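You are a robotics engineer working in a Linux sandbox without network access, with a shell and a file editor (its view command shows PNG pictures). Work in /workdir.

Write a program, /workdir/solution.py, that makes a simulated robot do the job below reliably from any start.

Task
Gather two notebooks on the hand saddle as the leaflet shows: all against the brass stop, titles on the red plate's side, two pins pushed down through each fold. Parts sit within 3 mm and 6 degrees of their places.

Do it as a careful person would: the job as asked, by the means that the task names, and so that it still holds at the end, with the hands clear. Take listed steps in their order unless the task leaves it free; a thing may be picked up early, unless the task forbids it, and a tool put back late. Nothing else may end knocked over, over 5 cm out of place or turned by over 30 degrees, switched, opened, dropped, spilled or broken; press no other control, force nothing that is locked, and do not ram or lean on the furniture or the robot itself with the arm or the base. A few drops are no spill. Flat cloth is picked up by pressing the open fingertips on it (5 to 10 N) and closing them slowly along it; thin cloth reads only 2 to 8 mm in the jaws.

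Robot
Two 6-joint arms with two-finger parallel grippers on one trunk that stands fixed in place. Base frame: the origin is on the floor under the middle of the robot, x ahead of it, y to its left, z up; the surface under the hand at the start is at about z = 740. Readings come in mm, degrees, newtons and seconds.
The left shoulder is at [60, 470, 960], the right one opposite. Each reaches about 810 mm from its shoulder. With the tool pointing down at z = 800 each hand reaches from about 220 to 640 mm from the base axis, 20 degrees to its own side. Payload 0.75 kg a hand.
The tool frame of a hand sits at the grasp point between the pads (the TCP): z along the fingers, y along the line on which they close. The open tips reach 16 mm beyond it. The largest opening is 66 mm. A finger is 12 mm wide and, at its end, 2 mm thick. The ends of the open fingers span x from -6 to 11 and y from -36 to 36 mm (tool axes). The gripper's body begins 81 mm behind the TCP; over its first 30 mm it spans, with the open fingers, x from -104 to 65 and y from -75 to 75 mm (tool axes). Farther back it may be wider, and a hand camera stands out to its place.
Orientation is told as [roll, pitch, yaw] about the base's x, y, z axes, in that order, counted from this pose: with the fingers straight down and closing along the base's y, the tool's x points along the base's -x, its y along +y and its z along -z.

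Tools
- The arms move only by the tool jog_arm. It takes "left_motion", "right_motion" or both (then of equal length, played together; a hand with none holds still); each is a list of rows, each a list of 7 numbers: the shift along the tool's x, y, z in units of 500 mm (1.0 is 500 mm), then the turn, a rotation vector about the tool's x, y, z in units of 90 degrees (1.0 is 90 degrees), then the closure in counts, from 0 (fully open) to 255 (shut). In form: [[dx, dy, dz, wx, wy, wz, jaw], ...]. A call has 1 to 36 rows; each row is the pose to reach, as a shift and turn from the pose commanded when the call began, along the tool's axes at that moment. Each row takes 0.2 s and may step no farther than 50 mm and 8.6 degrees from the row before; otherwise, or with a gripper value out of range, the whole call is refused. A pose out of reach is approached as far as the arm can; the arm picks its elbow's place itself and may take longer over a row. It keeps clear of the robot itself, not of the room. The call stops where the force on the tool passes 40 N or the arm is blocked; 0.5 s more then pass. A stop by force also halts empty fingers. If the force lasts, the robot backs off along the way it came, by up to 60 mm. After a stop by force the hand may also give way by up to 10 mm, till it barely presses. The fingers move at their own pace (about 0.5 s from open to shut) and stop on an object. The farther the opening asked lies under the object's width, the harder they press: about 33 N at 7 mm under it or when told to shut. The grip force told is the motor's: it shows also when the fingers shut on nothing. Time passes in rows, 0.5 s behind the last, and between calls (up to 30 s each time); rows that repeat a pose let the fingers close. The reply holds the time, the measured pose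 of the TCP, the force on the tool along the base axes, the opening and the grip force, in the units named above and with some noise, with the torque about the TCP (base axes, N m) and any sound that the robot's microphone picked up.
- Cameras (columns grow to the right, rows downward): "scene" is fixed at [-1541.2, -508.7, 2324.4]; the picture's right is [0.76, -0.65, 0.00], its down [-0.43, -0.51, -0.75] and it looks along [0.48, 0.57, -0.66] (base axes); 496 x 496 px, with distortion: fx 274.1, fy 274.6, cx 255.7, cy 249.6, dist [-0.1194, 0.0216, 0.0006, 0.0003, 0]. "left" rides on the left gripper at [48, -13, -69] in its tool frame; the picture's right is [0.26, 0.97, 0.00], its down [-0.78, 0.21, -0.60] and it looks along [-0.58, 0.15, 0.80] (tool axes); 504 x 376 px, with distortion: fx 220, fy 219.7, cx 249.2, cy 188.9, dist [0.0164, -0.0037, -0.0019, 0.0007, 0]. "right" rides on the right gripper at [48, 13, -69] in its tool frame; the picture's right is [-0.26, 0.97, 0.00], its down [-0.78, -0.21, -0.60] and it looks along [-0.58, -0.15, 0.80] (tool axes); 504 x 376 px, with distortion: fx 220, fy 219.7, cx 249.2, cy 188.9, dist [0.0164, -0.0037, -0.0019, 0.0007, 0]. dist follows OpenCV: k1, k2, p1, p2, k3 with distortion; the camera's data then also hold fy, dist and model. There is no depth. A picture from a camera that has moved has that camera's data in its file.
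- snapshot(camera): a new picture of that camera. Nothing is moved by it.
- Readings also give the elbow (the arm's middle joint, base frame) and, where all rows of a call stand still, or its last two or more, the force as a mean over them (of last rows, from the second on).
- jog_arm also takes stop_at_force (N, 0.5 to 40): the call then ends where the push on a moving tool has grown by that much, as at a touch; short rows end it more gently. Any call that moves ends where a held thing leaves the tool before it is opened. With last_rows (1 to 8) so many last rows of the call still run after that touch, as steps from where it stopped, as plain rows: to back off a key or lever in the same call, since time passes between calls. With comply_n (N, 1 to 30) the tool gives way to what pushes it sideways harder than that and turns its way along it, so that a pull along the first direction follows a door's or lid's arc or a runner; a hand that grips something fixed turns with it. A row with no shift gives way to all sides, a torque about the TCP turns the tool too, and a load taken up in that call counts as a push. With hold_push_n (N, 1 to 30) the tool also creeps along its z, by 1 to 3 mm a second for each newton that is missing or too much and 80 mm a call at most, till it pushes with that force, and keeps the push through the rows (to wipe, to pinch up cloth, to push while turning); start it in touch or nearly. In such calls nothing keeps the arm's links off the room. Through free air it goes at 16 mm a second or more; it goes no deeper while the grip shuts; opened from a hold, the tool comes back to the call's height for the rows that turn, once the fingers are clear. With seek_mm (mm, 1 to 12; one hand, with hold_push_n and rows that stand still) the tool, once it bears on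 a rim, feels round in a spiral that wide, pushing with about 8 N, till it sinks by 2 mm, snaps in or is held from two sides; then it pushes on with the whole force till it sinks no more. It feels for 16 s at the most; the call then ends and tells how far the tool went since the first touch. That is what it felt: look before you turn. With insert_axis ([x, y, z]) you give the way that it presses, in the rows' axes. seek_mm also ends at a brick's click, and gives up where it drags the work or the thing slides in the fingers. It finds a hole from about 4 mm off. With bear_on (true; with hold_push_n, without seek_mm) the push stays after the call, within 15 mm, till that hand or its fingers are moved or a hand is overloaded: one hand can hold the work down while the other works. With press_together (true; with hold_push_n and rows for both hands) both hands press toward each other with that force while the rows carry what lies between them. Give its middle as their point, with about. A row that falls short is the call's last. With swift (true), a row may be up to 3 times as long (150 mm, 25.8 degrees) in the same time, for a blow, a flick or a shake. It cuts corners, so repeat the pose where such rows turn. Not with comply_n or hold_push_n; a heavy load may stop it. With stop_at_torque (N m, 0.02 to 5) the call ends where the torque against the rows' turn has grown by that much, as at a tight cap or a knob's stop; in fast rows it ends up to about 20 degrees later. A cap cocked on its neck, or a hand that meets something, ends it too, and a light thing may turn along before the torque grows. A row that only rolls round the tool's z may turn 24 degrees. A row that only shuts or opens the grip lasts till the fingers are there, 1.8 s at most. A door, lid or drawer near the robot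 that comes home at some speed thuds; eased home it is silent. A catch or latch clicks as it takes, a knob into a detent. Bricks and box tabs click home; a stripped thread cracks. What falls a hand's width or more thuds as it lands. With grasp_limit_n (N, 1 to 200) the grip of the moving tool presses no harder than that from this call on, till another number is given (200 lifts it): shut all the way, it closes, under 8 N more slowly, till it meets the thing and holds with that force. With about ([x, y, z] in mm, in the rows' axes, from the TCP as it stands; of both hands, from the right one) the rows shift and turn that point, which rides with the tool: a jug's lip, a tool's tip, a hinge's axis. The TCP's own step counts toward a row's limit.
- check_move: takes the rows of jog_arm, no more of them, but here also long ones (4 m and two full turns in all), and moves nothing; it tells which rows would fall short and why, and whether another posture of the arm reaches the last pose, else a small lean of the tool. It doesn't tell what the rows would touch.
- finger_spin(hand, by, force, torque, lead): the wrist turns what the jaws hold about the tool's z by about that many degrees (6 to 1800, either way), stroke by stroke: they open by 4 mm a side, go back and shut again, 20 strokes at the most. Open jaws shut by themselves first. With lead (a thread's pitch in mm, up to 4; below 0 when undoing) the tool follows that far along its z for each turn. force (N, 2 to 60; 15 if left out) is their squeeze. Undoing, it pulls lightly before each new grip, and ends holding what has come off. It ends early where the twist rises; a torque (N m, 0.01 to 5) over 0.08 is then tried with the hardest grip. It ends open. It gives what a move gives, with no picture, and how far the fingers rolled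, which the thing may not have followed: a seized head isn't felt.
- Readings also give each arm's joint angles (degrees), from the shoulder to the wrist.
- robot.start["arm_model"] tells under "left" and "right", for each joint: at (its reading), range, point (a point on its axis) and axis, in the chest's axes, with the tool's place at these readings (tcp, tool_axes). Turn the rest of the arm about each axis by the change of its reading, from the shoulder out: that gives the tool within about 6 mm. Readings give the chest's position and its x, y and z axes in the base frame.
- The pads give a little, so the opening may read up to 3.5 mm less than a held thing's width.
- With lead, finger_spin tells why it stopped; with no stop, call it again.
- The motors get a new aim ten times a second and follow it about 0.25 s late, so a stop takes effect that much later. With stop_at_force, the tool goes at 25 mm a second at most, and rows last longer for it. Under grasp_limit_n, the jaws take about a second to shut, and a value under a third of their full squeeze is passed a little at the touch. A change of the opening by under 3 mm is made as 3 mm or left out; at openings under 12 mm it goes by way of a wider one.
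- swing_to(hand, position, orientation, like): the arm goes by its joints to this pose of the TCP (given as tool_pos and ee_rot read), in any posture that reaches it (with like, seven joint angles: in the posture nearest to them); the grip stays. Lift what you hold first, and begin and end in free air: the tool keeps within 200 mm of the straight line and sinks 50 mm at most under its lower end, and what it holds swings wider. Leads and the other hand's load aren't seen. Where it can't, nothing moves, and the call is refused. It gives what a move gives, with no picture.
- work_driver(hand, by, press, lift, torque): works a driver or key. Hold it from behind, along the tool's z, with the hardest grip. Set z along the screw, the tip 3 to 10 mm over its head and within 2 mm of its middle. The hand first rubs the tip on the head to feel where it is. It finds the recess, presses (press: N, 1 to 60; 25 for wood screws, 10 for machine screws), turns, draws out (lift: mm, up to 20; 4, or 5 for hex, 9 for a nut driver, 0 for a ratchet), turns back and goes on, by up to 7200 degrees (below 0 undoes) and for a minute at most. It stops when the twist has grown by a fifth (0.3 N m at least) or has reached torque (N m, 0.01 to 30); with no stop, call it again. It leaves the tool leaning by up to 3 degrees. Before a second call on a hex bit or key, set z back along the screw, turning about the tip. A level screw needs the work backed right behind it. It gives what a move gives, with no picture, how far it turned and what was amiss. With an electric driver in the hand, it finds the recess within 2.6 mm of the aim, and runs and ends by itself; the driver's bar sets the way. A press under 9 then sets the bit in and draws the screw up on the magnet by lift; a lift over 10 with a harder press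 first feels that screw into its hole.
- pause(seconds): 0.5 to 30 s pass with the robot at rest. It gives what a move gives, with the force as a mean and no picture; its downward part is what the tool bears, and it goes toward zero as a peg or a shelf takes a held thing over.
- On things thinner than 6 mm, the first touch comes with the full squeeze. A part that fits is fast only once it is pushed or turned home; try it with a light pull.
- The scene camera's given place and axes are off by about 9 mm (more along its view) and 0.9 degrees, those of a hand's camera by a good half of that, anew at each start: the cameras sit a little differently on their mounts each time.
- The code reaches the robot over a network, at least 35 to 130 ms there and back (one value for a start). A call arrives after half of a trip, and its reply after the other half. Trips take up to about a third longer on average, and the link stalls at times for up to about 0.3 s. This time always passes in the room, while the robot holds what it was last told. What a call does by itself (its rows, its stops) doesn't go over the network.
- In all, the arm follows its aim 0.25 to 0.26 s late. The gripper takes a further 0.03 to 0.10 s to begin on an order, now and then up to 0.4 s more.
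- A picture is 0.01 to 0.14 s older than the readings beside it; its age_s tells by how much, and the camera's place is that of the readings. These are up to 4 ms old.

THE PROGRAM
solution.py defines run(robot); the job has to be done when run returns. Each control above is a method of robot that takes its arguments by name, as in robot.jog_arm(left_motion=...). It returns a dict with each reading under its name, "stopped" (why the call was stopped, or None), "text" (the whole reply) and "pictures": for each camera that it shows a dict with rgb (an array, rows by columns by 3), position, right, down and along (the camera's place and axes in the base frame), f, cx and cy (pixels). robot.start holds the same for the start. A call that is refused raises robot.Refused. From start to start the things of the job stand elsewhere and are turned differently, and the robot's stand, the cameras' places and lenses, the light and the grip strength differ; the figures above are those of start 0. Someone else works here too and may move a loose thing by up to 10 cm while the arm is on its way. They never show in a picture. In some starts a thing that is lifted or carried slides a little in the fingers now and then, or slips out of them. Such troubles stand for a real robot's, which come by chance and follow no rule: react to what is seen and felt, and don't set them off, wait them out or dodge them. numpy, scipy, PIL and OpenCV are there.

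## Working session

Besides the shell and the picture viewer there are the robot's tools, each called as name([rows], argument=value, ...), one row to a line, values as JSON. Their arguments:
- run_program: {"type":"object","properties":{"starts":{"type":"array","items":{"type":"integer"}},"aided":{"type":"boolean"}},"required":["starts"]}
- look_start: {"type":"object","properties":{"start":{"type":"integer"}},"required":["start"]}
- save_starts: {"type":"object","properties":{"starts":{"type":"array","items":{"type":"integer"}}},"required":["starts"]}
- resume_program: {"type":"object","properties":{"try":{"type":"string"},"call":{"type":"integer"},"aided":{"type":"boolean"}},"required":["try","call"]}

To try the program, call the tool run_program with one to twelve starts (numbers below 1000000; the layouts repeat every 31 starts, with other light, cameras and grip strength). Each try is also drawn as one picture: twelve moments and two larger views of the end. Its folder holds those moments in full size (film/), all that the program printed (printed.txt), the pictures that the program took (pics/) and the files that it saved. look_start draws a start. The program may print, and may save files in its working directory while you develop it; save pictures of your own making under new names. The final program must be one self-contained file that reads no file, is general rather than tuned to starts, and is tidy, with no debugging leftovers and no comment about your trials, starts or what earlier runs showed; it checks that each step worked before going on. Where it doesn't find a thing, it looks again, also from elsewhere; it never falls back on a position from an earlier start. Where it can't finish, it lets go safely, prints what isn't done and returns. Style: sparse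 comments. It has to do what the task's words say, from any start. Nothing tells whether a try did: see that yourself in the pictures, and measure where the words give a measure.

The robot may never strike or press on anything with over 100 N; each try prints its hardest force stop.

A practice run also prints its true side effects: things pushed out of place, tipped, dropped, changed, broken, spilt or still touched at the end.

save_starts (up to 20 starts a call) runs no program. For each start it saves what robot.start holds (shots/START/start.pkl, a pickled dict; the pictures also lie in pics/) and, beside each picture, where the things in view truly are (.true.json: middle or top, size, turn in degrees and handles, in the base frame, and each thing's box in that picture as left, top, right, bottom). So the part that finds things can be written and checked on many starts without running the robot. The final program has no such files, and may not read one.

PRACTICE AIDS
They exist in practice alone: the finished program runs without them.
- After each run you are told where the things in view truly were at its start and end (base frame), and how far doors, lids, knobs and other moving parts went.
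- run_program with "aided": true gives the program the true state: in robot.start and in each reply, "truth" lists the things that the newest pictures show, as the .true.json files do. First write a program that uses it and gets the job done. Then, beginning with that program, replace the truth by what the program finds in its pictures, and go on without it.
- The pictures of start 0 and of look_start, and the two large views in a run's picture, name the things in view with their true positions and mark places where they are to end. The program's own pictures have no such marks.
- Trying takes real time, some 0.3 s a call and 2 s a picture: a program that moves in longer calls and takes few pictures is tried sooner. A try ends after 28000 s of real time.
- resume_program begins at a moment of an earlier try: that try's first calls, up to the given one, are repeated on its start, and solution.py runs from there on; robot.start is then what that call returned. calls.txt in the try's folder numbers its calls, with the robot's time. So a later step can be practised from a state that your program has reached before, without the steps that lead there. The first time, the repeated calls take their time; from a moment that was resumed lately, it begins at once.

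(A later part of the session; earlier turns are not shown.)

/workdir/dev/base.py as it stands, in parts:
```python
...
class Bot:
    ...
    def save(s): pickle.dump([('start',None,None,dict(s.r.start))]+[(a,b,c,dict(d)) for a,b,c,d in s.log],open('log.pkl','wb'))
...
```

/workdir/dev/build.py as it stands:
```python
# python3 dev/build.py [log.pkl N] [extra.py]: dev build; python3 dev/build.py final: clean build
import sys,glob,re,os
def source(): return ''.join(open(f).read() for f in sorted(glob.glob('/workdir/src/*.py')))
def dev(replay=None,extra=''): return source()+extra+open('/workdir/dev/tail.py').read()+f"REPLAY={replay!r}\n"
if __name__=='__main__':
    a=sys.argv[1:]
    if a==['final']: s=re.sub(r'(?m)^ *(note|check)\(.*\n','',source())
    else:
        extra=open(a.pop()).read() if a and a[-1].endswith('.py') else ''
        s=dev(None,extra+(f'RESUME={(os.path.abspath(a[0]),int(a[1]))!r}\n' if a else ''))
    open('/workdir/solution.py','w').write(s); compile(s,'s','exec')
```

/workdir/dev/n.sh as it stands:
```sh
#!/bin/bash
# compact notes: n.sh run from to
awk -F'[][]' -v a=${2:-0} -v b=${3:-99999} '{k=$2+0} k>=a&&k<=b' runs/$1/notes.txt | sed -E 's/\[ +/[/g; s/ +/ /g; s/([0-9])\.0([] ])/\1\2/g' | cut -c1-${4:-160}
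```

```bash
cd /workdir; export OMP_NUM_THREADS=1 OPENBLAS_NUM_THREADS=1; cat /tmp/tw.py | head -20; python3 /tmp/tw.py 055_start123 410 600 | cut -c1-200 | tail -22; python3 /tmp/tw.py 055_start131 340 560 | cut -c1-200 | tail -22
```

```text
import sys,pickle; sys.path[:0]=['.','dev']
import build; exec(build.dev())
run,a,b=sys.argv[1],int(sys.argv[2]),int(sys.argv[3]); col=sys.argv[4] if len(sys.argv)>4 else 'white'
L=pickle.load(open(f'runs/{run}/log.pkl','rb'))['log']; S=None
for k,(n,kw,r) in enumerate(L[:b]):
    if n!='snapshot' or not r.get('truth'): continue
    T=r['truth']; T=T['things'] if isinstance(T,dict) else T
    s=[x for x in T if x['name'].endswith('saddle')]
    if s: S=s[0]
    if k+1>=a and S:
        B=inv(standing(*S['centre'][:2],S['yaw']))
        print(k+1,kw['camera'][0],'S',S['centre'],S['yaw'],S.get('tilt'),*[f"{apply(B,x['centre'])}t{x['tilt']}" for x in T if col in x['name'] and np.linalg.norm(apply(B,x['centre'])[:2])<200])
546 r S [522.0, 12.0, 824.0] -91.0 0 [-75.0   0.7  84.0]t0 [74.0  0.3 84.0]t0
547 l S [522.0, 12.0, 824.0] -91.0 0 [-75.0   0.7  84.0]t0 [74.0  0.3 84.0]t0
550 r S [522.0, 12.0, 824.0] -91.0 0 [-75.0   0.7  84.0]t0 [74.0  0.3 84.0]t0
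551 l S [522.0, 12.0, 824.0] -91.0 0 [-75.0   0.7  84.0]t0 [74.0  0.3 84.0]t0
553 r S [522.0, 12.0, 824.0] -91.0 0 [-74.0   0.7  83.0]t0 [74.0  0.3 84.0]t0
554 l S [522.0, 12.0, 824.0] -91.0 0 [-74.0   0.7  83.0]t0 [74.0  0.3 84.0]t0
556 r S [522.0, 12.0, 824.0] -91.0 0 [-74.0   0.7  84.0]t0 [74.0  0.3 84.0]t0
557 l S [522.0, 12.0, 824.0] -91.0 0 [-74.0   0.7  84.0]t0 [74.0  0.3 84.0]t0
566 r S [522.0, 12.0, 824.0] -91.0 0 [-74.0   0.7  84.0]t0 [74.0  0.3 84.0]t0
567 l S [522.0, 12.0, 824.0] -91.0 0 [-74.0   0.7  84.0]t0 [74.0  0.3 84.0]t0
569 r S [522.0, 12.0, 824.0] -91.0 0 [-74.0   0.7  83.0]t0 [74.0  0.3 84.0]t0
570 l S [522.0, 12.0, 824.0] -91.0 0 [-74.0   0.7  83.0]t0 [74.0  0.3 84.0]t0
572 r S [522.0, 12.0, 824.0] -91.0 0 [-74.0   0.7  83.0]t0 [74.0  0.3 84.0]t0
573 l S [522.0, 12.0, 824.0] -91.0 0 [-74.0   0.7  83.0]t0 [74.0  0.3 84.0]t0
575 r S [522.0, 12.0, 824.0] -91.0 0 [-74.0   0.7  83.0]t0 [74.0  0.3 84.0]t0
576 l S [522.0, 12.0, 824.0] -91.0 0 [-74.0   0.7  83.0]t0 [74.0  0.3 84.0]t0
578 r S [522.0, 12.0, 824.0] -91.0 0 [-74.0   0.7  83.0]t0 [74.0  0.3 84.0]t0
579 l S [522.0, 12.0, 824.0] -91.0 0 [-74.0   0.7  83.0]t0 [74.0  0.3 84.0]t0
581 r S [522.0, 12.0, 824.0] -91.0 0 [-74.0   0.7  83.0]t0 [74.0  0.3 84.0]t0
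582 l S [522.0, 12.0, 824.0] -91.0 0 [-74.0   0.7  83.0]t0 [74.0  0.3 84.0]t0
591 r S [522.0, 12.0, 824.0] -91.0 0 [-74.0   0.7  83.0]t0 [74.0  0.3 84.0]t0
592 l S [522.0, 12.0, 824.0] -91.0 0 [-74.0   0.7  83.0]t0 [74.0  0.3 84.0]t0
518 r S [510.0, 23.0, 824.0] -92.0 0 [-74.1   0.4  84.0]t0 [74.1 -0.4 84.0]t0
519 l S [510.0, 23.0, 824.0] -92.0 0 [-74.1   0.4  84.0]t0 [74.1 -0.4 84.0]t0
523 r S [510.0, 23.0, 824.0] -92.0 0 [-74.1   0.4  84.0]t0 [74.1 -0.4 84.0]t0
524 l S [510.0, 23.0, 824.0] -92.0 0 [-74.1   0.4  84.0]t0 [74.1 -0.4 84.0]t0
526 r S [510.0, 23.0, 824.0] -92.0 0 [-74.1   0.4  83.0]t0 [74.1 -0.4 84.0]t0
527 l S [510.0, 23.0, 824.0] -92.0 0 [-74.1   0.4  83.0]t0 [74.1 -0.4 84.0]t0
529 r S [510.0, 23.0, 824.0] -92.0 0 [-74.1   0.4  84.0]t0 [74.1 -0.4 84.0]t0
530 l S [510.0, 23.0, 824.0] -92.0 0 [-74.1   0.4  84.0]t0 [74.1 -0.4 84.0]t0
532 r S [510.0, 23.0, 824.0] -92.0 0 [-74.1   0.4  83.0]t0 [74.1 -0.4 84.0]t0
533 l S [510.0, 23.0, 824.0] -92.0 0 [-74.1   0.4  83.0]t0 [74.1 -0.4 84.0]t0
535 r S [510.0, 23.0, 824.0] -92.0 0 [-74.1   0.4  84.0]t0 [74.1 -0.4 84.0]t0
536 l S [510.0, 23.0, 824.0] -92.0 0 [-74.1   0.4  84.0]t0 [74.1 -0.4 84.0]t0
538 r S [510.0, 23.0, 824.0] -92.0 0 [-74.1   0.4  83.0]t0 [74.1 -0.4 84.0]t0
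539 l S [510.0, 23.0, 824.0] -92.0 0 [-74.1   0.4  83.0]t0 [74.1 -0.4 84.0]t0
541 r S [510.0, 23.0, 824.0] -92.0 0 [-74.1   0.4  84.0]t0 [74.1 -0.4 84.0]t0
542 l S [510.0, 23.0, 824.0] -92.0 0 [-74.1   0.4  84.0]t0 [74.1 -0.4 84.0]t0
547 r S [510.0, 23.0, 824.0] -92.0 0 [-74.1   0.4  84.0]t0 [74.1 -0.4 84.0]t0
548 l S [510.0, 23.0, 824.0] -92.0 0 [-74.1   0.4  84.0]t0 [74.1 -0.4 84.0]t0
550 r S [510.0, 23.0, 824.0] -92.0 0 [-74.1   0.4  83.0]t0 [74.1 -0.4 84.0]t0
551 l S [510.0, 23.0, 824.0] -92.0 0 [-74.1   0.4  83.0]t0 [74.1 -0.4 84.0]t0
553 r S [510.0, 23.0, 824.0] -92.0 0 [-74.1   0.4  83.0]t0 [74.1 -0.4 84.0]t0
554 l S [510.0, 23.0, 824.0] -92.0 0 [-74.1   0.4  83.0]t0 [74.1 -0.4 84.0]t0
```

```bash
cd /workdir; dev/n.sh 055_start123 410 503 150 | grep -v "^\[[0-9]*\] pick red" | head -50; dev/n.sh 055_start131 345 465 150 | grep -v "^\[[0-9]*\] pick red" | head -60
```

```text
[410] held teal sup0.98/81 S0.71/73 est[-106.1 1.4 153.7] rpy[0.4 0.1 -0.2] true[-107.1 2.1 154] y0 t0 hand[72.9 -15.2 30.7] F[1.3 0 2.3] o0.0
[412] held teal sup0.84/81 S0.71/82 est[-106.2 1.3 119.8] rpy[0.3 -0.1 -0.1] true[-107.1 2.1 120] y0 t0 hand[73 -15.5 30.6] F[1.2 0.6 2.2] o0.0
[416] left teal sup0.94/50 S0.89/84 est[-105.7 -0 96] rpy[0 0 0] true[-105 0.2 96] y0 t0
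[416] slide plan teal cover left 0 along-20 across-0 off5 cam+1
[418] pick teal sup0.82/55 S0.96/95 est[-105.4 -0 96] rpy[0 -0 -0] true[-105 0.2 96] y0 t0
[418] facing 2.5
[420] pick teal sup0.83/70 S0.97/67 est[-105.3 -0.1 96] rpy[0 -0 0] true[-105 0.2 96] y0 t0
[420] facing 2.5
[422] drag 6.4 [5.7 -0.6 80.7]
[423] drag 6.2 [36.3 0.3 81.7] 31.3 [-15.2 12.9 2.5] [34.1 48.3 46.9 16.9 74.4 122]
[426] pick teal sup0.75/56 S0.94/138 est[-75.3 -0.2 96.1] rpy[-0.1 -0 0.3] true[-80 0.6 97] y0 t1
[426] facing 2.5
[426] pushed gap 1.2
[426] plan purple cover 1 right 4.7 True LEAF along32 across28 off69 cam-1 [0 0 0 106 0 60]
[429] pick purple sup1.00/53 S0.71/126 est[269.8 -70.4 42.4] rpy[0 -0.2 5.9] true[268.3 -70.3 43] y6 t0
[429] facing 2.5
[431] pick purple sup0.97/64 S0.53/89 est[268.8 -70.6 42.7] rpy[0.4 0.1 5.8] true[268.3 -70.3 43] y6 t0
[431] facing 2.5
[433] pick purple sup1.00/70 S0.79/67 est[268.7 -70.6 42.6] rpy[0.5 -0 5.8] true[268.3 -70.3 43] y6 t0
[433] facing 2.5
[434] leaf 1 8
[437] held purple sup1.00/61 S0.00/0 est[270.1 -72.6 96.2] rpy[-6.3 0.3 6.8] true[269.3 -72.3 97] y7 t7 hand[68.3 13.3 40.5] F[3.9 3.9 -5] o0.0
[439] held purple sup1.00/62 S0.97/34 est[107.6 0.9 202] rpy[0.6 -0.4 0] true[108 0.9 204] y0 t0 hand[70 15.2 39.6] F[13 4.7 -0.6] o0.0
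[439] saddle 34 0.97
[441] held purple sup1.00/62 S0.76/37 est[106 0.9 151.3] rpy[0.6 -0.3 0.1] true[106 0.9 153] y0 t0 hand[70 15.4 40.3] F[1.1 0 2.8] o0.0
[443] held purple sup0.95/62 S0.83/47 est[106 1.6 117.1] rpy[1.3 -0 -0.1] true[106 0.9 119] y0 t0 hand[70.1 15.1 40.3] F[1.3 0.5 1.1] o0.0
[447] left purple sup0.87/46 S0.74/70 est[107.5 0 96] rpy[-0 -0 0] true[107 -0.1 96] y0 t0
[447] slide plan purple cover right 0.1 along28 across-0 off-4 cam-1
[449] pick purple sup0.89/56 S0.91/119 est[107.6 0.1 96] rpy[-0.1 0 0] true[107 -0.1 96] y0 t0
[449] facing 2.5
[451] pick purple sup0.95/80 S0.90/80 est[107.5 0.1 96] rpy[-0 -0 0] true[107 -0.1 96] y0 t0
[451] facing 2.5
[453] drag 7.3 [-5.8 -0.9 81.1]
[454] drag 7.4 [-40.7 0.2 81.2] 33.5 [-12.5 -11.2 3] [35.2 47.9 50.3 21.9 67.6 119.8]
[457] pick purple sup0.91/57 S0.89/158 est[84.1 0.1 96] rpy[-0.2 -0 0] true[84 0.5 97] y0 t1
[457] facing 2.5
[457] pushed gap 10.1
[459] pick purple sup0.87/82 S0.88/104 est[84.8 0.2 96.1] rpy[-0.2 -0 0] true[84 0.5 97] y0 t1
[459] facing 2.5
[461] drag 10 [-3.7 -1.1 77.3]
[462] drag 9.8 [-12.9 -0.3 75.5] 10.8 [-17.4 -15.1 3.9] [35 48.3 50.1 21.1 68.4 120.9]
[465] pick purple sup0.91/56 S0.92/155 est[73.8 0 96] rpy[-0.1 0 0] true[74 0.3 96] y0 t0
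[465] facing 2.5
[465] pushed gap -0.2
[465] pin plan 39 right 0.8 along26 across-24 off39 cam+1
[472] grip 11.6
[474] held red sup0.95/22 S0.71/154 est[-24.4 -132.4 69] rpy[5 -1.5 -88.2] true[-23.7 -132.4 69] y0 t4 hand[12.2 -0.9 31.2] F[1 0.9 -4.6] o11.6
[476] saddle 105 0.83
[477] post [-156.9 -95.1 50.9] own [6.7 -7.4 -0]
[481] tip 0.87/23 [-2.6 0.4 10.6] 0.8 0 err[-0 -0.1 -0.4] tilt1/2 20
[345] held teal sup0.90/68 S0.85/84 est[-106.6 -1.2 116] rpy[0.5 0.5 0.2] true[-106 -0.7 117] y-1 t0 hand[69.6 -13.8 41.2] F[-2 0.3 1.2] o0.2
[349] left teal sup0.78/49 S0.90/93 est[-106.6 -0.1 96] rpy[-0 0 -0] true[-106.1 0.3 96] y0 t0
[349] slide plan teal cover left 0 along-20 across-0 off5 cam+1
[351] pick teal sup0.82/50 S0.96/102 est[-106.1 -0 96] rpy[-0.1 -0 -0] true[-106.1 0.3 96] y0 t0
[351] facing 2.5
[353] pick teal sup0.86/70 S0.97/74 est[-106.1 -0.1 95.9] rpy[0 -0 0] true[-106.1 0.3 96] y0 t0
[353] facing 2.5
[354] drag 11.5 [3.6 0.9 74.2]
[355] drag 11.5 [34.9 1.6 75.1] 32.1 [-12.3 8.7 2.5] [32.4 44.1 55.9 20 71.3 117.1]
[358] OVERSHOOT -13.027535295760572
[358] pick teal sup0.78/49 S0.95/138 est[-87.3 0.1 96] rpy[-0.1 0 0] true[-87.1 -0 97] y0 t1
[358] facing 2.5
[358] pushed gap 13.3
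[360] pick teal sup0.88/68 S0.94/83 est[-87.7 0.2 96.1] rpy[-0.2 0 0] true[-87.1 -0 97] y0 t1
[360] facing 2.5
[361] drag 10.6 [2.3 0.9 74.4]
[362] drag 10.1 [15.1 1.2 74.6] 13.7 [-13.5 11.6 3.6] [32.2 43.9 56.4 20.2 71.2 116.8]
[365] pick teal sup0.90/50 S0.95/137 est[-75.2 -0.3 96.1] rpy[-0.1 -0 0.5] true[-79.1 0.2 96] y0 t0
[365] facing 2.5
[365] pushed gap 1.2
[365] plan purple cover 1 right 1.5 False LEAF along-40 across-20 off-65 cam+1 [0 0 -161.6 330.1 -85.7 -1.2]
[368] pick purple sup0.98/57 S0.00/0 est[330.2 -61.7 41.8] rpy[-0 0.2 3.4] true[329.4 -62.5 43] y3 t0
[368] facing 2.5
[370] pick purple sup1.00/70 S0.00/0 est[330 -61.7 41.8] rpy[-0.1 0.2 3.4] true[329.4 -62.5 43] y3 t0
[370] facing 2.5
[372] pick purple sup0.99/85 S0.00/0 est[329.7 -61.9 41.8] rpy[0 0.3 3.5] true[329.4 -62.5 43] y3 t0
[372] facing 2.5
[373] leaf 0.2 0
[376] held purple sup0.93/83 S0.00/0 est[329.7 -64.2 89] rpy[0.1 0.2 3.4] true[329.5 -64.5 90] y3 t1 hand[68.3 13.4 38.2] F[5 0.3 -4.9] o0.2
[382] set purple sup1.00/56 S0.00/0 est[332.2 -85.9 41.8] rpy[-0.1 0.1 18.2] true[331.2 -86.5 43] y18 t0
[382] plan purple cover 1 right 1.5 True LEAF along40 across20 off65 cam-1 [0 0 0 106 -0 60]
[384] pick purple sup0.93/54 S0.10/10 est[332.8 -85.5 42] rpy[0.1 -0.1 18.2] true[331.2 -86.5 43] y18 t0
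[384] facing 2.5
[386] pick purple sup0.94/65 S0.00/0 est[332.1 -85.6 42.3] rpy[0.4 0.5 18] true[331.2 -86.5 43] y18 t0
[386] facing 2.5
[388] pick purple sup0.97/72 S0.00/0 est[331.7 -86 42.2] rpy[0.3 -0 18.1] true[331.2 -86.5 43] y18 t0
[388] facing 2.5
[389] leaf 0.2 0
[392] held purple sup1.00/74 S0.00/0 est[334.4 -89 89] rpy[2.2 -0 17.9] true[334.4 -90.4 90] y18 t2 hand[62.8 17.4 45] F[1 1.5 -5.4] o0.2
[394] held purple sup0.90/77 S0.88/65 est[106.9 1.5 199.1] rpy[0.7 -4 0.1] true[107.1 -0.3 199] y1 t5 hand[58.6 13.2 49.7] F[10.5 4.2 -0.8] o0.2
[394] saddle 65 0.88
[396] held purple sup0.99/79 S0.90/92 est[106.5 -1.3 149.2] rpy[0.5 -1.4 1.4] true[106.1 -2.3 150] y1 t1 hand[58.4 12.9 50.2] F[0.3 -0.5 1.8] o0.2
[398] held purple sup0.97/79 S0.72/90 est[107.8 -0.5 117.7] rpy[0.6 -0.3 0.1] true[107.1 -1.3 119] y0 t1 hand[58.9 13 49.9] F[2.3 0 3.3] o0.2
[402] left purple sup0.93/55 S0.89/101 est[105.8 0 96] rpy[-0 0 0] true[105.1 -0.3 96] y0 t0
[402] slide plan purple cover right 0.1 along20 across-0 off-5 cam-1
[404] pick purple sup0.93/58 S0.97/88 est[105.5 0.1 96] rpy[-0.1 0 -0] true[105.1 -0.3 96] y0 t0
[404] facing 2.5
[406] pick purple sup0.95/76 S0.99/83 est[105.7 0.1 96] rpy[-0.1 0.1 -0] true[105.1 -0.3 96] y0 t0
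[406] facing 2.5
[407] drag 9.7 [-5.3 0.6 76.2]
[408] drag 9.4 [-36.9 0.9 76] 31.7 [-15.9 -15.2 2.9] [37.6 50.8 43.3 16.5 75.3 128.8]
[411] pick purple sup0.86/57 S0.95/117 est[74.2 0 96] rpy[-0 0 0] true[74.1 -0.4 96] y0 t0
[411] facing 2.5
[411] pushed gap 0.2
[411] pin plan 39 right 0.8 along26 across-24 off39 cam+1
[420] grip 11.7
[422] held red sup1.00/22 S0.72/148 est[-23.6 -131.3 69.1] rpy[5.6 -1.3 -88] true[-22.4 -131.9 70] y-1 t4 hand[14.6 1.4 30.7] F[-0.4 -0.2 -5.2] o11.7
[424] saddle 113 0.92
[425] post [-175.4 -53.9 50.8] own [6.2 -7.8 0]
[429] tip 0.96/23 [-3.6 -1.1 10.6] 0.6 0 err[0.6 -0.4 -0.4] tilt0/1 22
```

```bash
cd /workdir; export OMP_NUM_THREADS=1 OPENBLAS_NUM_THREADS=1; python3 dev/im.py 055_start123 1.6 1 426; cp /tmp/a.png /tmp/a1.png; python3 dev/im.py 055_start131 1.6 1 365; python3 -c "
from PIL import Image
a,b=Image.open('/tmp/a1.png'),Image.open('/tmp/a.png'); c=Image.new('RGB',(a.width*2,a.height)); c.paste(a,(0,0)); c.paste(b,(a.width,0)); c.save('/tmp/a.png')"; sed -n 1,130p src/b_vision.py
```

```text
# ---------------------------------------------------------------- pictures

GATED = {"red": 0.1, "white": 0.45, "yellow": 0.45, "blue": 0.45, "teal": 0.55, "purple": 0.45}
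PRINTED = ("teal", "purple")
Marks = namedtuple("Marks", "owner points tangents share shaft colour")


def ramp(value, low, high):
    return np.clip((value - low) / (high - low), 0, 1)


def disc(size):
    return cv2.getStructuringElement(cv2.MORPH_ELLIPSE, (size, size))


class View:
    """An undistorted picture of a hand camera with the readings that belong to it."""

    def __init__(self, hand, picture, readings, openings):
        self.hand, self.readings, self.openings = hand, readings, openings
        self.f, self.centre = picture["f"], np.array([picture["cx"], picture["cy"]])
        rgb = np.asarray(picture["rgb"], np.float32)
        self.size = np.array(rgb.shape[1::-1])
        lens = np.array([[self.f, 0, picture["cx"]], [0, picture.get("fy", self.f), picture["cy"]], [0, 0, 1]])
        ideal = lens.copy()
        ideal[1, 1] = self.f
        maps = cv2.initUndistortRectifyMap(lens, np.array(picture.get("dist", np.zeros(5)), float), None, ideal,
                                           rgb.shape[1::-1], cv2.CV_32FC1)
        self.image = np.clip(cv2.remap(rgb, *maps, cv2.INTER_CUBIC, borderMode=cv2.BORDER_REPLICATE), 0, 255)
        self.clear = np.zeros(rgb.shape[:2], np.uint8)
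        self.clear[(maps[0] > 3) & (maps[0] < self.size[0] - 4) & (maps[1] > 3) & (maps[1] < self.size[1] - 4)] = 1
        self.clear[[0, -1]] = self.clear[:, [0, -1]] = 0
        soft = cv2.GaussianBlur(self.image, (0, 0), 1.0) + 8
        self.tone = 100 * np.log(np.dstack([soft[..., 0] / soft[..., 1], soft[..., 2] / soft[..., 1], soft.max(2)]))
        self.camera, self.wood, self.maps = None, None, {}

    def project(self, points, camera=None):
        camera = self.camera if camera is None else camera
        p = (points - camera[:3, 3]) @ camera[:3, :3]
        depth = p[..., 2:]
        return np.where(depth > 5, self.f * p[..., :2] / np.maximum(depth, 5) + self.centre, -1e4)

    def at(self, image, pixels):
        p = np.clip(pixels + 0.5, 0, self.size - 1).astype(int)
        return image[p[..., 1], p[..., 0]]

    def blank(self, pieces, margin):
        """Marks as hidden what convex pieces, given in the camera's frame, cover."""
        mask = np.zeros_like(self.clear)
        for p in (piece for piece in pieces if piece[:, 2].max() > 20):
            pixels = self.f * p[:, :2] / np.maximum(p[:, 2:], 4) + self.centre
            cv2.fillConvexPoly(mask, cv2.convexHull(np.round(pixels).astype(np.int32)), 1)
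        self.clear[cv2.dilate(mask, disc(margin)) > 0] = 0

    def mask_fingers(self, mount):
        self.blank([apply(inv(mount), piece) for piece in finger_hulls(self.openings[self.hand])], 9)

    def colour(self, name):
        """How well each pixel suits a colour (0 to 1), judged against the board's wood."""
        if name not in self.maps:
            self.maps[name] = self.rate(name).astype(np.float32)
            if name in PRINTED:
                self.maps[name] = cv2.morphologyEx(self.maps[name], cv2.MORPH_CLOSE, disc(21))
        return self.maps[name]

    def rate(self, name):
        if isinstance(name, tuple):
            return np.max([self.colour(one) for one in name], 0)
        if name == "edge":
            soft = cv2.GaussianBlur(self.image, (0, 0), 1.0)
            slope = np.sqrt(sum(cv2.Sobel(soft, cv2.CV_32F, *d) ** 2 for d in ((1, 0), (0, 1))).sum(2)) / 8
            return cv2.GaussianBlur(ramp(slope, 3, 14), (0, 0), 1.0)
        if name == "line":
            soft = cv2.GaussianBlur(self.image, (0, 0), 0.8)
            return ramp(np.linalg.norm(soft - cv2.medianBlur(self.image.astype(np.uint8), 13), axis=2), 6, 36)
        red, blue, light = np.moveaxis(self.tone - self.wood, -1, 0)
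        return {
            "white": lambda: ramp(blue, 7, 13) * ramp(-blue, -33, -27) * ramp(red, -22, -16) * ramp(-red, -4, 0)
            * ramp(light, -55, -35),
            "yellow": lambda: ramp(-blue, 12, 22) * ramp(red, -16, -9) * ramp(light, -70, -45),
            "blue": lambda: ramp(blue, 21, 29) * ramp(-red, 14, 21) * ramp(red, -55, -43) * ramp(light, -70, -45),
            "teal": lambda: ramp(blue, 6, 13) * ramp(-red, 8, 26) * (1 - self.colour("blue") * ramp(light, -35, -20)),
            "purple": lambda: ramp(red, 3, 16) * ramp(blue, 2, 12) * (1 - self.colour("red")),
            "red": lambda: ramp(red, 30, 55) * ramp(red - blue, 25, 45),
            "label": lambda: ramp(blue, 5, 11) * ramp(red, -24, -17) * ramp(-red, -7, -1),
            "plate": lambda: ramp(red, 6, 14) * ramp(blue, -2, 5),
            "brass": lambda: ramp(-blue, 8, 22) * ramp(red, -2, 5),
            "steel": lambda: ramp(-light, 8, 20) * ramp(light, -85, -65) * ramp(red, -22, -15) * ramp(-red, -14, -7)
            * ramp(blue, -16, -8) * ramp(-blue, -28, -20),
        }[name]()

    def profile(self, image, pixels, normals, offsets, width=3.0):
        along = np.c_[normals[:, 1], -normals[:, 0]]
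        rows = pixels[:, None] + offsets[None, :, None] * normals[:, None]
        strips = [(rows + k * along[:, None]).astype(np.float32) for k in np.linspace(-width, width, 5)]
        return np.mean([cv2.remap(image, s[..., 0], s[..., 1], cv2.INTER_CUBIC, borderMode=cv2.BORDER_REPLICATE)
                        for s in strips], 0)

    def contrast(self, pixels, normals, reach, marks=None):
        """Edge strength along each normal, and how well the colours on both sides suit the mark."""
        offsets = np.arange(-np.ceil(reach) - 6, np.ceil(reach) + 6.1, 0.5)
        slope = 2 * gaussian_filter1d(self.profile(self.image, pixels, normals, offsets), 1.2, 1, 1, mode="nearest")
        g = np.linalg.norm(slope, axis=2)
        gate = np.ones_like(g)
        if marks is None:
            return offsets, g, gate
        for k in np.flatnonzero(marks.shaft):
            half = int(np.clip(round(2 * SHAFT_RADIUS * self.f / np.linalg.norm(marks.points[k] - self.camera[:3, 3])), 3, 8))
            g[k] = 1.5 * np.sqrt(np.maximum(-(np.roll(slope[k], half, 0) * np.roll(slope[k], -half, 0)).sum(1), 0))
        for colour, floor in GATED.items():
            rows = (marks.colour == colour) & ~marks.shaft
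            if rows.any():
                shown = self.profile(self.colour(colour), pixels[rows], normals[rows], offsets)
                gate[rows] = floor + (1 - floor) * ramp(np.abs(np.roll(shown, 5, 1) - np.roll(shown, -5, 1)), 0.1, 0.6)
        return offsets, g, gate

    def find_edges(self, pixels, normals, reach, marks=None):
        """Offset (px) along each normal to the likeliest edge, and a weight for it."""
        reach = np.broadcast_to(reach, len(pixels))[:, None]
        offsets, g, gate = self.contrast(pixels, normals, reach.max(), marks)
        mid, near = g[:, 1:-1], offsets[1:-1]
        peaks = (mid > g[:, :-2]) & (mid >= g[:, 2:]) & (mid > 3) & (np.abs(near) <= reach + 0.5)
        merit = peaks * np.minimum(mid, 25) * gate[:, 1:-1] * np.exp(-0.5 * (near / (0.6 * reach)) ** 2)
        i, k = merit.argmax(1) + 1, np.arange(len(pixels))
        a, b, c = g[k, i - 1], g[k, i], g[k, i + 1]
        found = merit.max(1) > 0
        offset = offsets[i] + 0.25 * (a - c) / np.minimum(a - 2 * b + c, -1e-6)
        return np.where(found, offset, 0), found * np.minimum(b / 12, 1) * gate[k, i]
```

View /tmp/a.png

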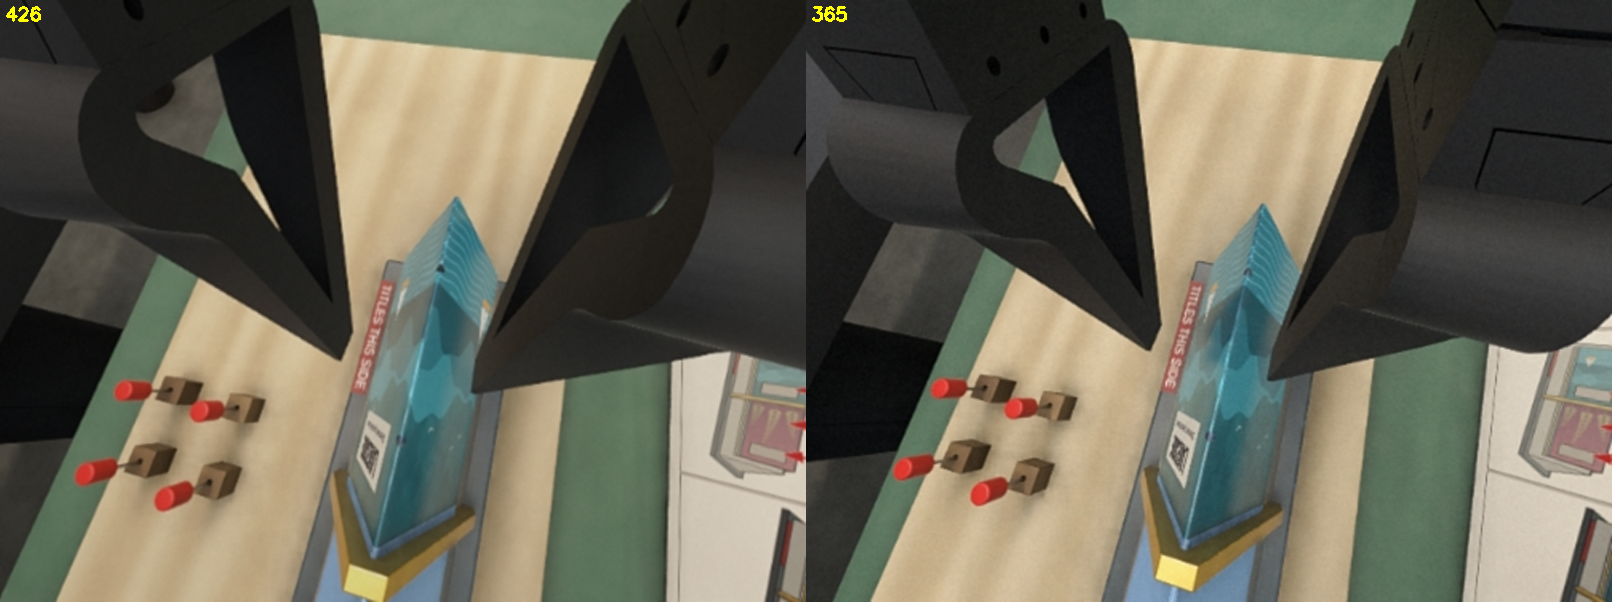

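```bash
cd /workdir; sed -n 130,480p src/b_vision.py
```

```text
    def normals(self, points, tangents, camera=None):
        step = unit(self.project(points + 0.3 * tangents, camera) - self.project(points, camera))
        return np.c_[-step[:, 1], step[:, 0]]


def fit_mount(views, given):
    """The camera's pose in the tool's frame, from the outline of the open fingers."""
    view = View.__new__(View)
    view.__dict__.update(views[0].__dict__, image=np.max([v.image for v in views], 0))
    points, tangents, inner = finger_outline(OPEN)
    normals = view.normals(points, tangents, given)
    normals *= np.sign(((view.project(points, given) - view.project(inner, given)) * normals).sum(1))[:, None]
    light = cv2.GaussianBlur(np.clip(view.image.max(2), 50, 110), (0, 0), 1.5)

    def score(tries):
        pixels = view.project(points - tries[:, None], given)
        return (view.at(light, pixels + 3 * normals) - view.at(light, pixels - 3 * normals)).mean(1)

    def mount(x):
        return pose(twist(x)[:3, :3] @ given[:3, :3], given[:3, 3] + x[3:])

    x = np.r_[0, 0, 0, climb(score, np.zeros(3), np.full(3, 9.0), 8, 3000)[0]]
    prior = np.array([6, 6, 6, 1e-3, 1e-3, 1e-3])
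    for reach in (5, 3, 2, 2):
        pixels = view.project(points, mount(x))
        offset, weight = view.find_edges(pixels, normals, reach)
        jac = np.array([((view.project(points, mount(x + d * 0.01)) - pixels) * normals).sum(1) * 100
                        for d in np.eye(6)]).T
        step = np.zeros(6)
        for _ in range(5):
            w = 4 * weight / (1 + ((offset - jac @ step) / (0.2 * reach)) ** 2)
            step = np.linalg.solve(jac.T @ (jac * w[:, None]) + np.diag(prior), jac.T @ (w * offset) - prior * x)
        x += step
    return mount(x)


# ---------------------------------------------------------------- the scene

class Thing:
    def __init__(self, kind, colour, local, parent, index):
        self.kind, self.colour, self.local, self.parent, self.index = kind, colour, local, parent, index
        self.shape = SHAPES[kind]
        self.tracked, self.facing, self.score, self.origin = kind != "pin", 0.0, 0.0, local
        self.support, self.samples = 0.0, 0
        self.block, self.stray, self.failures = None, False, []

    def __repr__(self):
        return f"{self.colour} {self.kind}"


class Scene:
    """Kalman filter over the errors of both arms and the poses of all things."""

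    # joint zeros, sag under load, the shoulder's place, the tool's place, and a rest that changes with the posture
    ARM_SPREAD = np.r_[1.5, 1, 1, 2.5, 1.5, 2.5, 0.15, 0.3, 0.4, 0.3, 0.3, 0.3, 3, 3, 3, 0.3, 0.3, 0.3, 0.8, 0.8, 0.8,
                       0.15, 0.15, 0.15, 0.7, 0.7, 0.7]

    def __init__(self, stock):
        n = len(self.ARM_SPREAD)
        self.index = {hand: np.arange(n) + k * n for k, hand in enumerate(HANDS)}
        self.things = [Thing(kind, colour, shift(x=-3000), None, 2 * n + 6 * k + np.arange(6))
                       for k, (kind, colour) in enumerate(stock)]
        self.readings, self.openings, self.seen_at, self.mounts, self.wood = {}, {}, {}, {}, {}
        self.reset()

    def reset(self):
        self.errors = {hand: np.zeros(len(self.ARM_SPREAD)) for hand in HANDS}
        self.cov = np.diag(np.r_[self.ARM_SPREAD, self.ARM_SPREAD, np.zeros(6 * len(self.things))] ** 2)

    def put(self, thing, local, spread, parent=None):
        thing.local, thing.parent = local, parent
        self.cov[thing.index] = self.cov[:, thing.index] = 0
        self.loosen(thing, spread)

    def turn_round(self, thing):
        flip = np.array([-1, -1, 1, -1, -1, 1])
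        thing.local, thing.facing = thing.local @ turn(2, 180), -thing.facing
        self.cov[thing.index] *= flip[:, None]
        self.cov[:, thing.index] *= flip

    def loosen(self, thing, spread):
        """Adds doubt about a thing's turn and shift; a held thing turns about the fingertips."""
        lever = np.eye(6)
        if thing.parent in HANDS:
            lever[3:, :3] = np.radians(np.cross(apply(inv(thing.local), TIP), np.eye(3))).T
        self.cov[np.ix_(thing.index, thing.index)] += (lever * np.square(spread)) @ lever.T

    def tool(self, hand, q=None, errors=None):
        q = self.readings[hand] if q is None else q
        e = self.errors[hand] if errors is None else errors
        true = q + e[:6]
        true[[1, 2, 4]] += e[6:9] * gravity_load(hand, q)[[1, 2, 4]]
        base = shift(*shoulder(hand))
        return base @ twist(e[9:15]) @ inv(base) @ forward(hand, true) @ twist(e[15:21] + e[21:27])

    def tool_jacobian(self, hand):
        back, e = inv(self.tool(hand)), self.errors[hand]
        return np.array([untwist(back @ self.tool(hand, errors=e + d * 0.01)) * 100 for d in np.eye(len(e))]).T

    def joints_for(self, hand, goal):
        """The readings at which the tool truly has this pose."""
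        aim = goal
        for _ in range(4):
            aim = aim @ inv(self.tool(hand, joints(hand, aim))) @ goal
        return joints(hand, aim)

    def shortfall(self, hand):
        """By how much the outstretched arm reaches less far than its readings tell."""
        q = np.array([15.0, 56, 40, 0, 75, 0])
        return stretch(hand, forward(hand, q)) - stretch(hand, self.tool(hand, q))

    def frame(self, of):
        if of is None:
            return np.eye(4)
        return self.tool(of) if of in HANDS else self.frame(of.parent) @ of.local

    def aim(self, view):
        self.readings.update(view.readings)
        view.camera = self.tool(view.hand) @ self.mounts[view.hand]

    def nudge(self, x):
        for hand in HANDS:
            self.errors[hand] = self.errors[hand] + x[self.index[hand]]
        for thing in self.things:
            thing.local = thing.local @ twist(x[thing.index])

    def triangles(self, without=()):
        return np.concatenate([apply(self.frame(t), t.shape.triangles) for t in self.things if t not in without])

    def mask_hand(self, view, hand):
        """Blanks what the other hand covers in a view."""
        self.aim(view)
        tool = self.tool(hand)
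        view.blank([apply(inv(view.camera) @ tool, piece) for piece in finger_hulls(self.openings[hand]) + BODY_BOXES], 5)

    def masked(self, view, things):
        """A copy of a view in which these things are blanked."""
        view = copy.copy(view)
        view.clear = view.clear.copy()
        view.blank([apply(inv(view.camera) @ self.frame(t), t.shape.edges.reshape(-1, 3)) for t in things], 5)
        return view

    def solids(self, without=()):
        """Poses and convex hulls of all that the hands must keep clear of."""
        things = [t for t in self.things if t not in without]
        return ([(self.frame(t), h) for t in things for h in t.shape.hulls]
                + [(t.block, PIN_BLOCK) for t in self.things if t.block is not None]
                + [(self.frame(self.things[0]), h) for h in AROUND_BOARD] + [(np.eye(4), h) for h in ROBOT + [TABLE]])

    def visible(self, view, points, without=()):
        ok = view.at(view.clear, view.project(points)) > 0
        ok[ok] = ~hidden(view.camera[:3, 3], points[ok], self.triangles(without))
        return ok

    def outline(self, view, things):
        """Evenly spaced visible marks on the things' edges and along the pins' shafts."""
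        parts = [np.zeros((0, 9))]
        for number, thing in enumerate(things):
            shape, frame, pin = thing.shape, self.frame(thing), thing.kind == "pin"
            sight = apply(inv(frame), view.camera[:3, 3]) - shape.edges.mean(1)
            a, b = (sight * shape.face_a).sum(1) > 0, (sight * shape.face_b).sum(1) > 0
            edges = [(edge, False) for edge in shape.edges[(a != b) | (a & b & shape.crease)]]
            if pin:
                standing_in_block = thing.parent is None and frame[2, 2] > 0.9
                edges.append(([(0, 0, -PIN_HEAD - 1), (0, 0, -34 if standing_in_block else 3 - PIN_LENGTH)], True))
            for edge, shaft in edges:
                start, end = apply(frame, edge)
                length = np.linalg.norm(end - start)
                if length < (1 if pin else 5):
                    continue
                line = np.linspace(start, end, int(length / 4) + 3)
                pixels = view.project(line)
                inside = ((pixels > -20) & (pixels < view.size + 20)).all(1)
                if inside.sum() < 2:
                    continue
                run = np.r_[0, np.cumsum(np.linalg.norm(np.diff(pixels[inside], axis=0), axis=1))]
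                count = max(int((run[-1] - 4) / (4 if pin else 7)), int(pin))
                if count < 1:
                    continue
                spots = 2 + (np.arange(count) + 0.5) * (run[-1] - 4) / count
                points = np.array([np.interp(spots, run, c) for c in line[inside].T]).T
                parts.append(np.c_[points, np.tile(np.r_[(end - start) / length, number, 1 / (1 + count / 12), shaft], (count, 1))])
        rows = np.concatenate(parts)
        rows = rows[self.visible(view, rows[:, :3])]
        owner = rows[:, 6].astype(int)
        return Marks(owner, rows[:, :3], rows[:, 3:6], rows[:, 7], rows[:, 8] > 0, np.array([t.colour for t in things])[owner])

    def jacobian(self, view, things, owner, points, normals, arms):
        """Change of each point's picture along its normal with every unknown."""
        p = apply(inv(view.camera), points)
        slope = np.c_[normals, -(normals * p[:, :2]).sum(1) / p[:, 2]] * view.f / p[:, 2:] @ view.camera[:3, :3].T
        jac = np.zeros((len(points), len(self.cov)))

        def add(of, rows, sign):
            m = self.frame(of)
            block = sign * np.c_[np.radians(np.cross(points[rows] - m[:3, 3], slope[rows])) @ m[:3, :3],
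                                 slope[rows] @ m[:3, :3]]
            if of in HANDS:
                jac[np.ix_(rows, self.index[of])] += block @ arms[of]
            else:
                jac[np.ix_(rows, of.index)] += block

        add(view.hand, np.arange(len(points)), -1)
        for number, of in enumerate(things):
            while of is not None:
                add(of, np.flatnonzero(owner == number), 1)
                of = None if of in HANDS else of.parent
        return jac, p[:, 2]

    def coarse_step(self, view, pixels, normals, jac, marks):
        """Draws from the present uncertainty till the model lies on strong edges."""
        values, vectors = np.linalg.eigh(self.cov)
        root = vectors * np.sqrt(np.maximum(values, 0))
        u, s, vt = np.linalg.svd(jac @ root, full_matrices=False)
        k = int(np.clip((s > 0.4 * np.sqrt(len(pixels))).sum(), 1, 14))
        offsets, g, gate = view.contrast(pixels, normals, 30, marks)
        g = gaussian_filter1d(np.minimum(g, 12) * gate, 2.2, 1) * marks.share[:, None]
        rows = np.arange(len(pixels))

        def score(tries):
            columns = np.round(2 * (tries @ (u[:, :k] * s[:k]).T - offsets[0])).astype(int)
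            return g[rows, np.clip(columns, 0, len(offsets) - 1)].sum(1) - 4 * (tries ** 2).sum(1)

        return root @ vt[:k].T @ climb(score, np.zeros(k), np.ones(k), 10, 1500)[0]

    def observe(self, view, without=()):
        """Corrects the unknowns by the things at rest in a picture."""
        self.mask_hand(view, HANDS[view.hand == "left"])
        self.judge_light(view)
        for hand in HANDS:
            self.forget_posture(hand)
        things, saddle = [t for t in self.things if t.tracked and t.parent not in HANDS and t not in without], self.things[1]
        before = self.state()
        self.fit(view, things)
        if saddle in things and saddle.samples >= 30 and saddle.support < 0.7:
            first, support = self.state(), saddle.support
            self.restore(before)
            self.loosen(saddle, (0.1, 0.1, 1, 4, 2, 0.2))
            self.fit(view, things)
            note("refit", round(support, 2), round(saddle.support, 2), saddle.samples, untwist(inv(first[2][1]["local"]) @ saddle.local)[2:5]) if saddle.support > support + 0.15 else 0
            if saddle.support < support + 0.15:
                self.restore(first)
                self.aim(view)

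    def track(self, view, thing, spread, others=()):
        """Fits one thing that may have shifted by spread or more; a fold also at other offsets along its ridge."""
        before, start, results = self.state(), thing.local, []

        def attempt(scale, along=0.0):
            self.restore(before)
            thing.local = thing.local @ shift(along)
            self.loosen(thing, scale * np.array(spread) + (0, 0, 0, 3 * bool(along), 0, 0))
            self.fit(view, [thing])
            ends = self.end_contrast(view, thing) if thing.kind in FOLDS else 1
            merit = thing.support + 0.8 * ends - 0.04 * scale - 0.08 * bool(along)
            thing.support = min(thing.support, ends + 0.2)
            results.append((merit, self.state()))
            return thing.support > 0.85 and ends > 0.9

        if not attempt(1) and not attempt(3) and thing.kind in FOLDS:
            self.restore(results[0][1])
            fitted = (inv(start) @ thing.local)[0, 3]
            self.aim(view)
            others = [fitted + self.overshoot(view, thing), *others]
        for along in others:
            if abs(along) > 3:
                attempt(1, along)
        self.restore(max(results, key=lambda result: result[0])[1])
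        self.aim(view)
        note("OVERSHOOT", (inv(start) @ thing.local)[0, 3]) if np.argmax([r[0] for r in results]) > 1 else 0

    def end_contrast(self, view, fold):
        """How far the two sides of a fold's fitted ends differ; those of a printed line do not."""
        marks = self.outline(view, [fold])
        ends = np.abs(marks.tangents @ self.frame(fold)[:3, 0]) < 0.5
        if not ends.any():
            return 0.85
        points = marks.points[ends]
        sides = view.profile(view.image, view.project(points), view.normals(points, marks.tangents[ends]), np.array([-4.5, 4.5]))
        return (ramp(np.linalg.norm(sides[:, 0] - sides[:, 1], axis=1), 8, 30).sum() + 3.4) / (ends.sum() + 4)

    def overshoot(self, view, fold):
        """How far along the ridge a fold's colour ends from its fitted ends."""
        frame, offsets, merit = self.frame(fold), np.arange(-66, 67, 2.0), 0
        eye = apply(inv(frame), view.camera[:3, 3])
        for end in (-1, 1):
            rim = leaf_points([end * FOLD_LENGTH / 2], np.arange(4, 84, 6))
            rim = rim[np.sign(rim[:, 1]) * eye[1] + (eye[2] - FOLD_HEIGHT) * SLOPE > 8]
            points = apply(frame, rim + offsets[:, None, None] * (1, 0, 0))
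            seen = self.visible(view, points.reshape(-1, 3), [fold]).reshape(points.shape[:2])
            shown = np.where(seen, view.at(view.colour(fold.colour), view.project(points)), np.nan)
            merit += end * np.nansum([np.roll(shown, k, 0) - np.roll(shown, -k, 0) for k in (1, 2, 3)], (0, 2))[3:-3]
        return offsets[3 + merit.argmax()] * (merit.max() > 3)

    def state(self):
        return dict(self.errors), self.cov.copy(), [dict(vars(thing)) for thing in self.things]

    def restore(self, state):
        self.errors, self.cov = dict(state[0]), state[1].copy()
        for thing, values in zip(self.things, state[2]):
            vars(thing).update(values)

    def fit(self, view, things):
        arms = {hand: self.tool_jacobian(hand) for hand in HANDS}
        x, cov = np.zeros(len(self.cov)), self.cov
        for thing in things:
            thing.support, thing.samples = 0.0, 0
        for limit in (None, 7, 4, 2.5, 2):
            self.aim(view)
            marks = self.outline(view, things)
            if len(marks.points) < 6:
                break
            pixels, normals = view.project(marks.points), view.normals(marks.points, marks.tangents)
            jac, depth = self.jacobian(view, things, marks.owner, marks.points, normals, arms)
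            doubt = np.sqrt(((jac @ self.cov) * jac).sum(1))
            if limit is None:
                if np.percentile(doubt, 90) > 1.8:
                    x = self.coarse_step(view, pixels, normals, jac, marks)
                    self.nudge(x)
                continue
            reach = np.clip(3 * doubt, 2, limit)
            offset, weight = view.find_edges(pixels, normals, reach, marks)
            noise = 0.3 ** 2 + (0.2 * view.f / depth) ** 2
            wanted, new = offset + jac @ x, x
            for k in range(6):
                miss = wanted - jac @ new
                w = weight * marks.share / noise / (1 + miss ** 2 / np.maximum(noise * 1.5, (reach / (2 + k)) ** 2)) ** 2
                gain = np.eye(len(x)) + self.cov @ (jac.T @ (jac * w[:, None]))
                new = np.linalg.solve(gain, self.cov @ (jac.T @ (w * wanted)))
            cov = np.linalg.solve(gain, self.cov)
            self.nudge(new - x)
            x = new
            good = (weight > 0.2) & (np.abs(wanted - jac @ x) < 0.4 + 1.2 * np.sqrt(noise))
            for number, thing in enumerate(things):
                own = marks.owner == number
                thing.samples, thing.support = own.sum(), good[own].sum() / max(own.sum(), 1)
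        self.cov = (cov + cov.T) / 2
        self.aim(view)

    def forget_posture(self, hand):
        q, rest = self.readings[hand], self.index[hand][21:]
        keep = 0.97 * np.exp(-np.abs(q - self.seen_at.get(hand, q)).max() / 25)
        self.seen_at[hand] = q
        self.errors[hand] = self.errors[hand] * np.r_[np.ones(21), np.full(6, keep)]
        self.cov[rest] *= keep
        self.cov[:, rest] *= keep
        self.cov[rest, rest] += (1 - keep ** 2) * self.ARM_SPREAD[21:] ** 2

    def judge_light(self, view):
        points = apply(self.frame(self.things[0]), grid(np.arange(-405, 406, 15), np.arange(-145, 146, 15), [0]))
```

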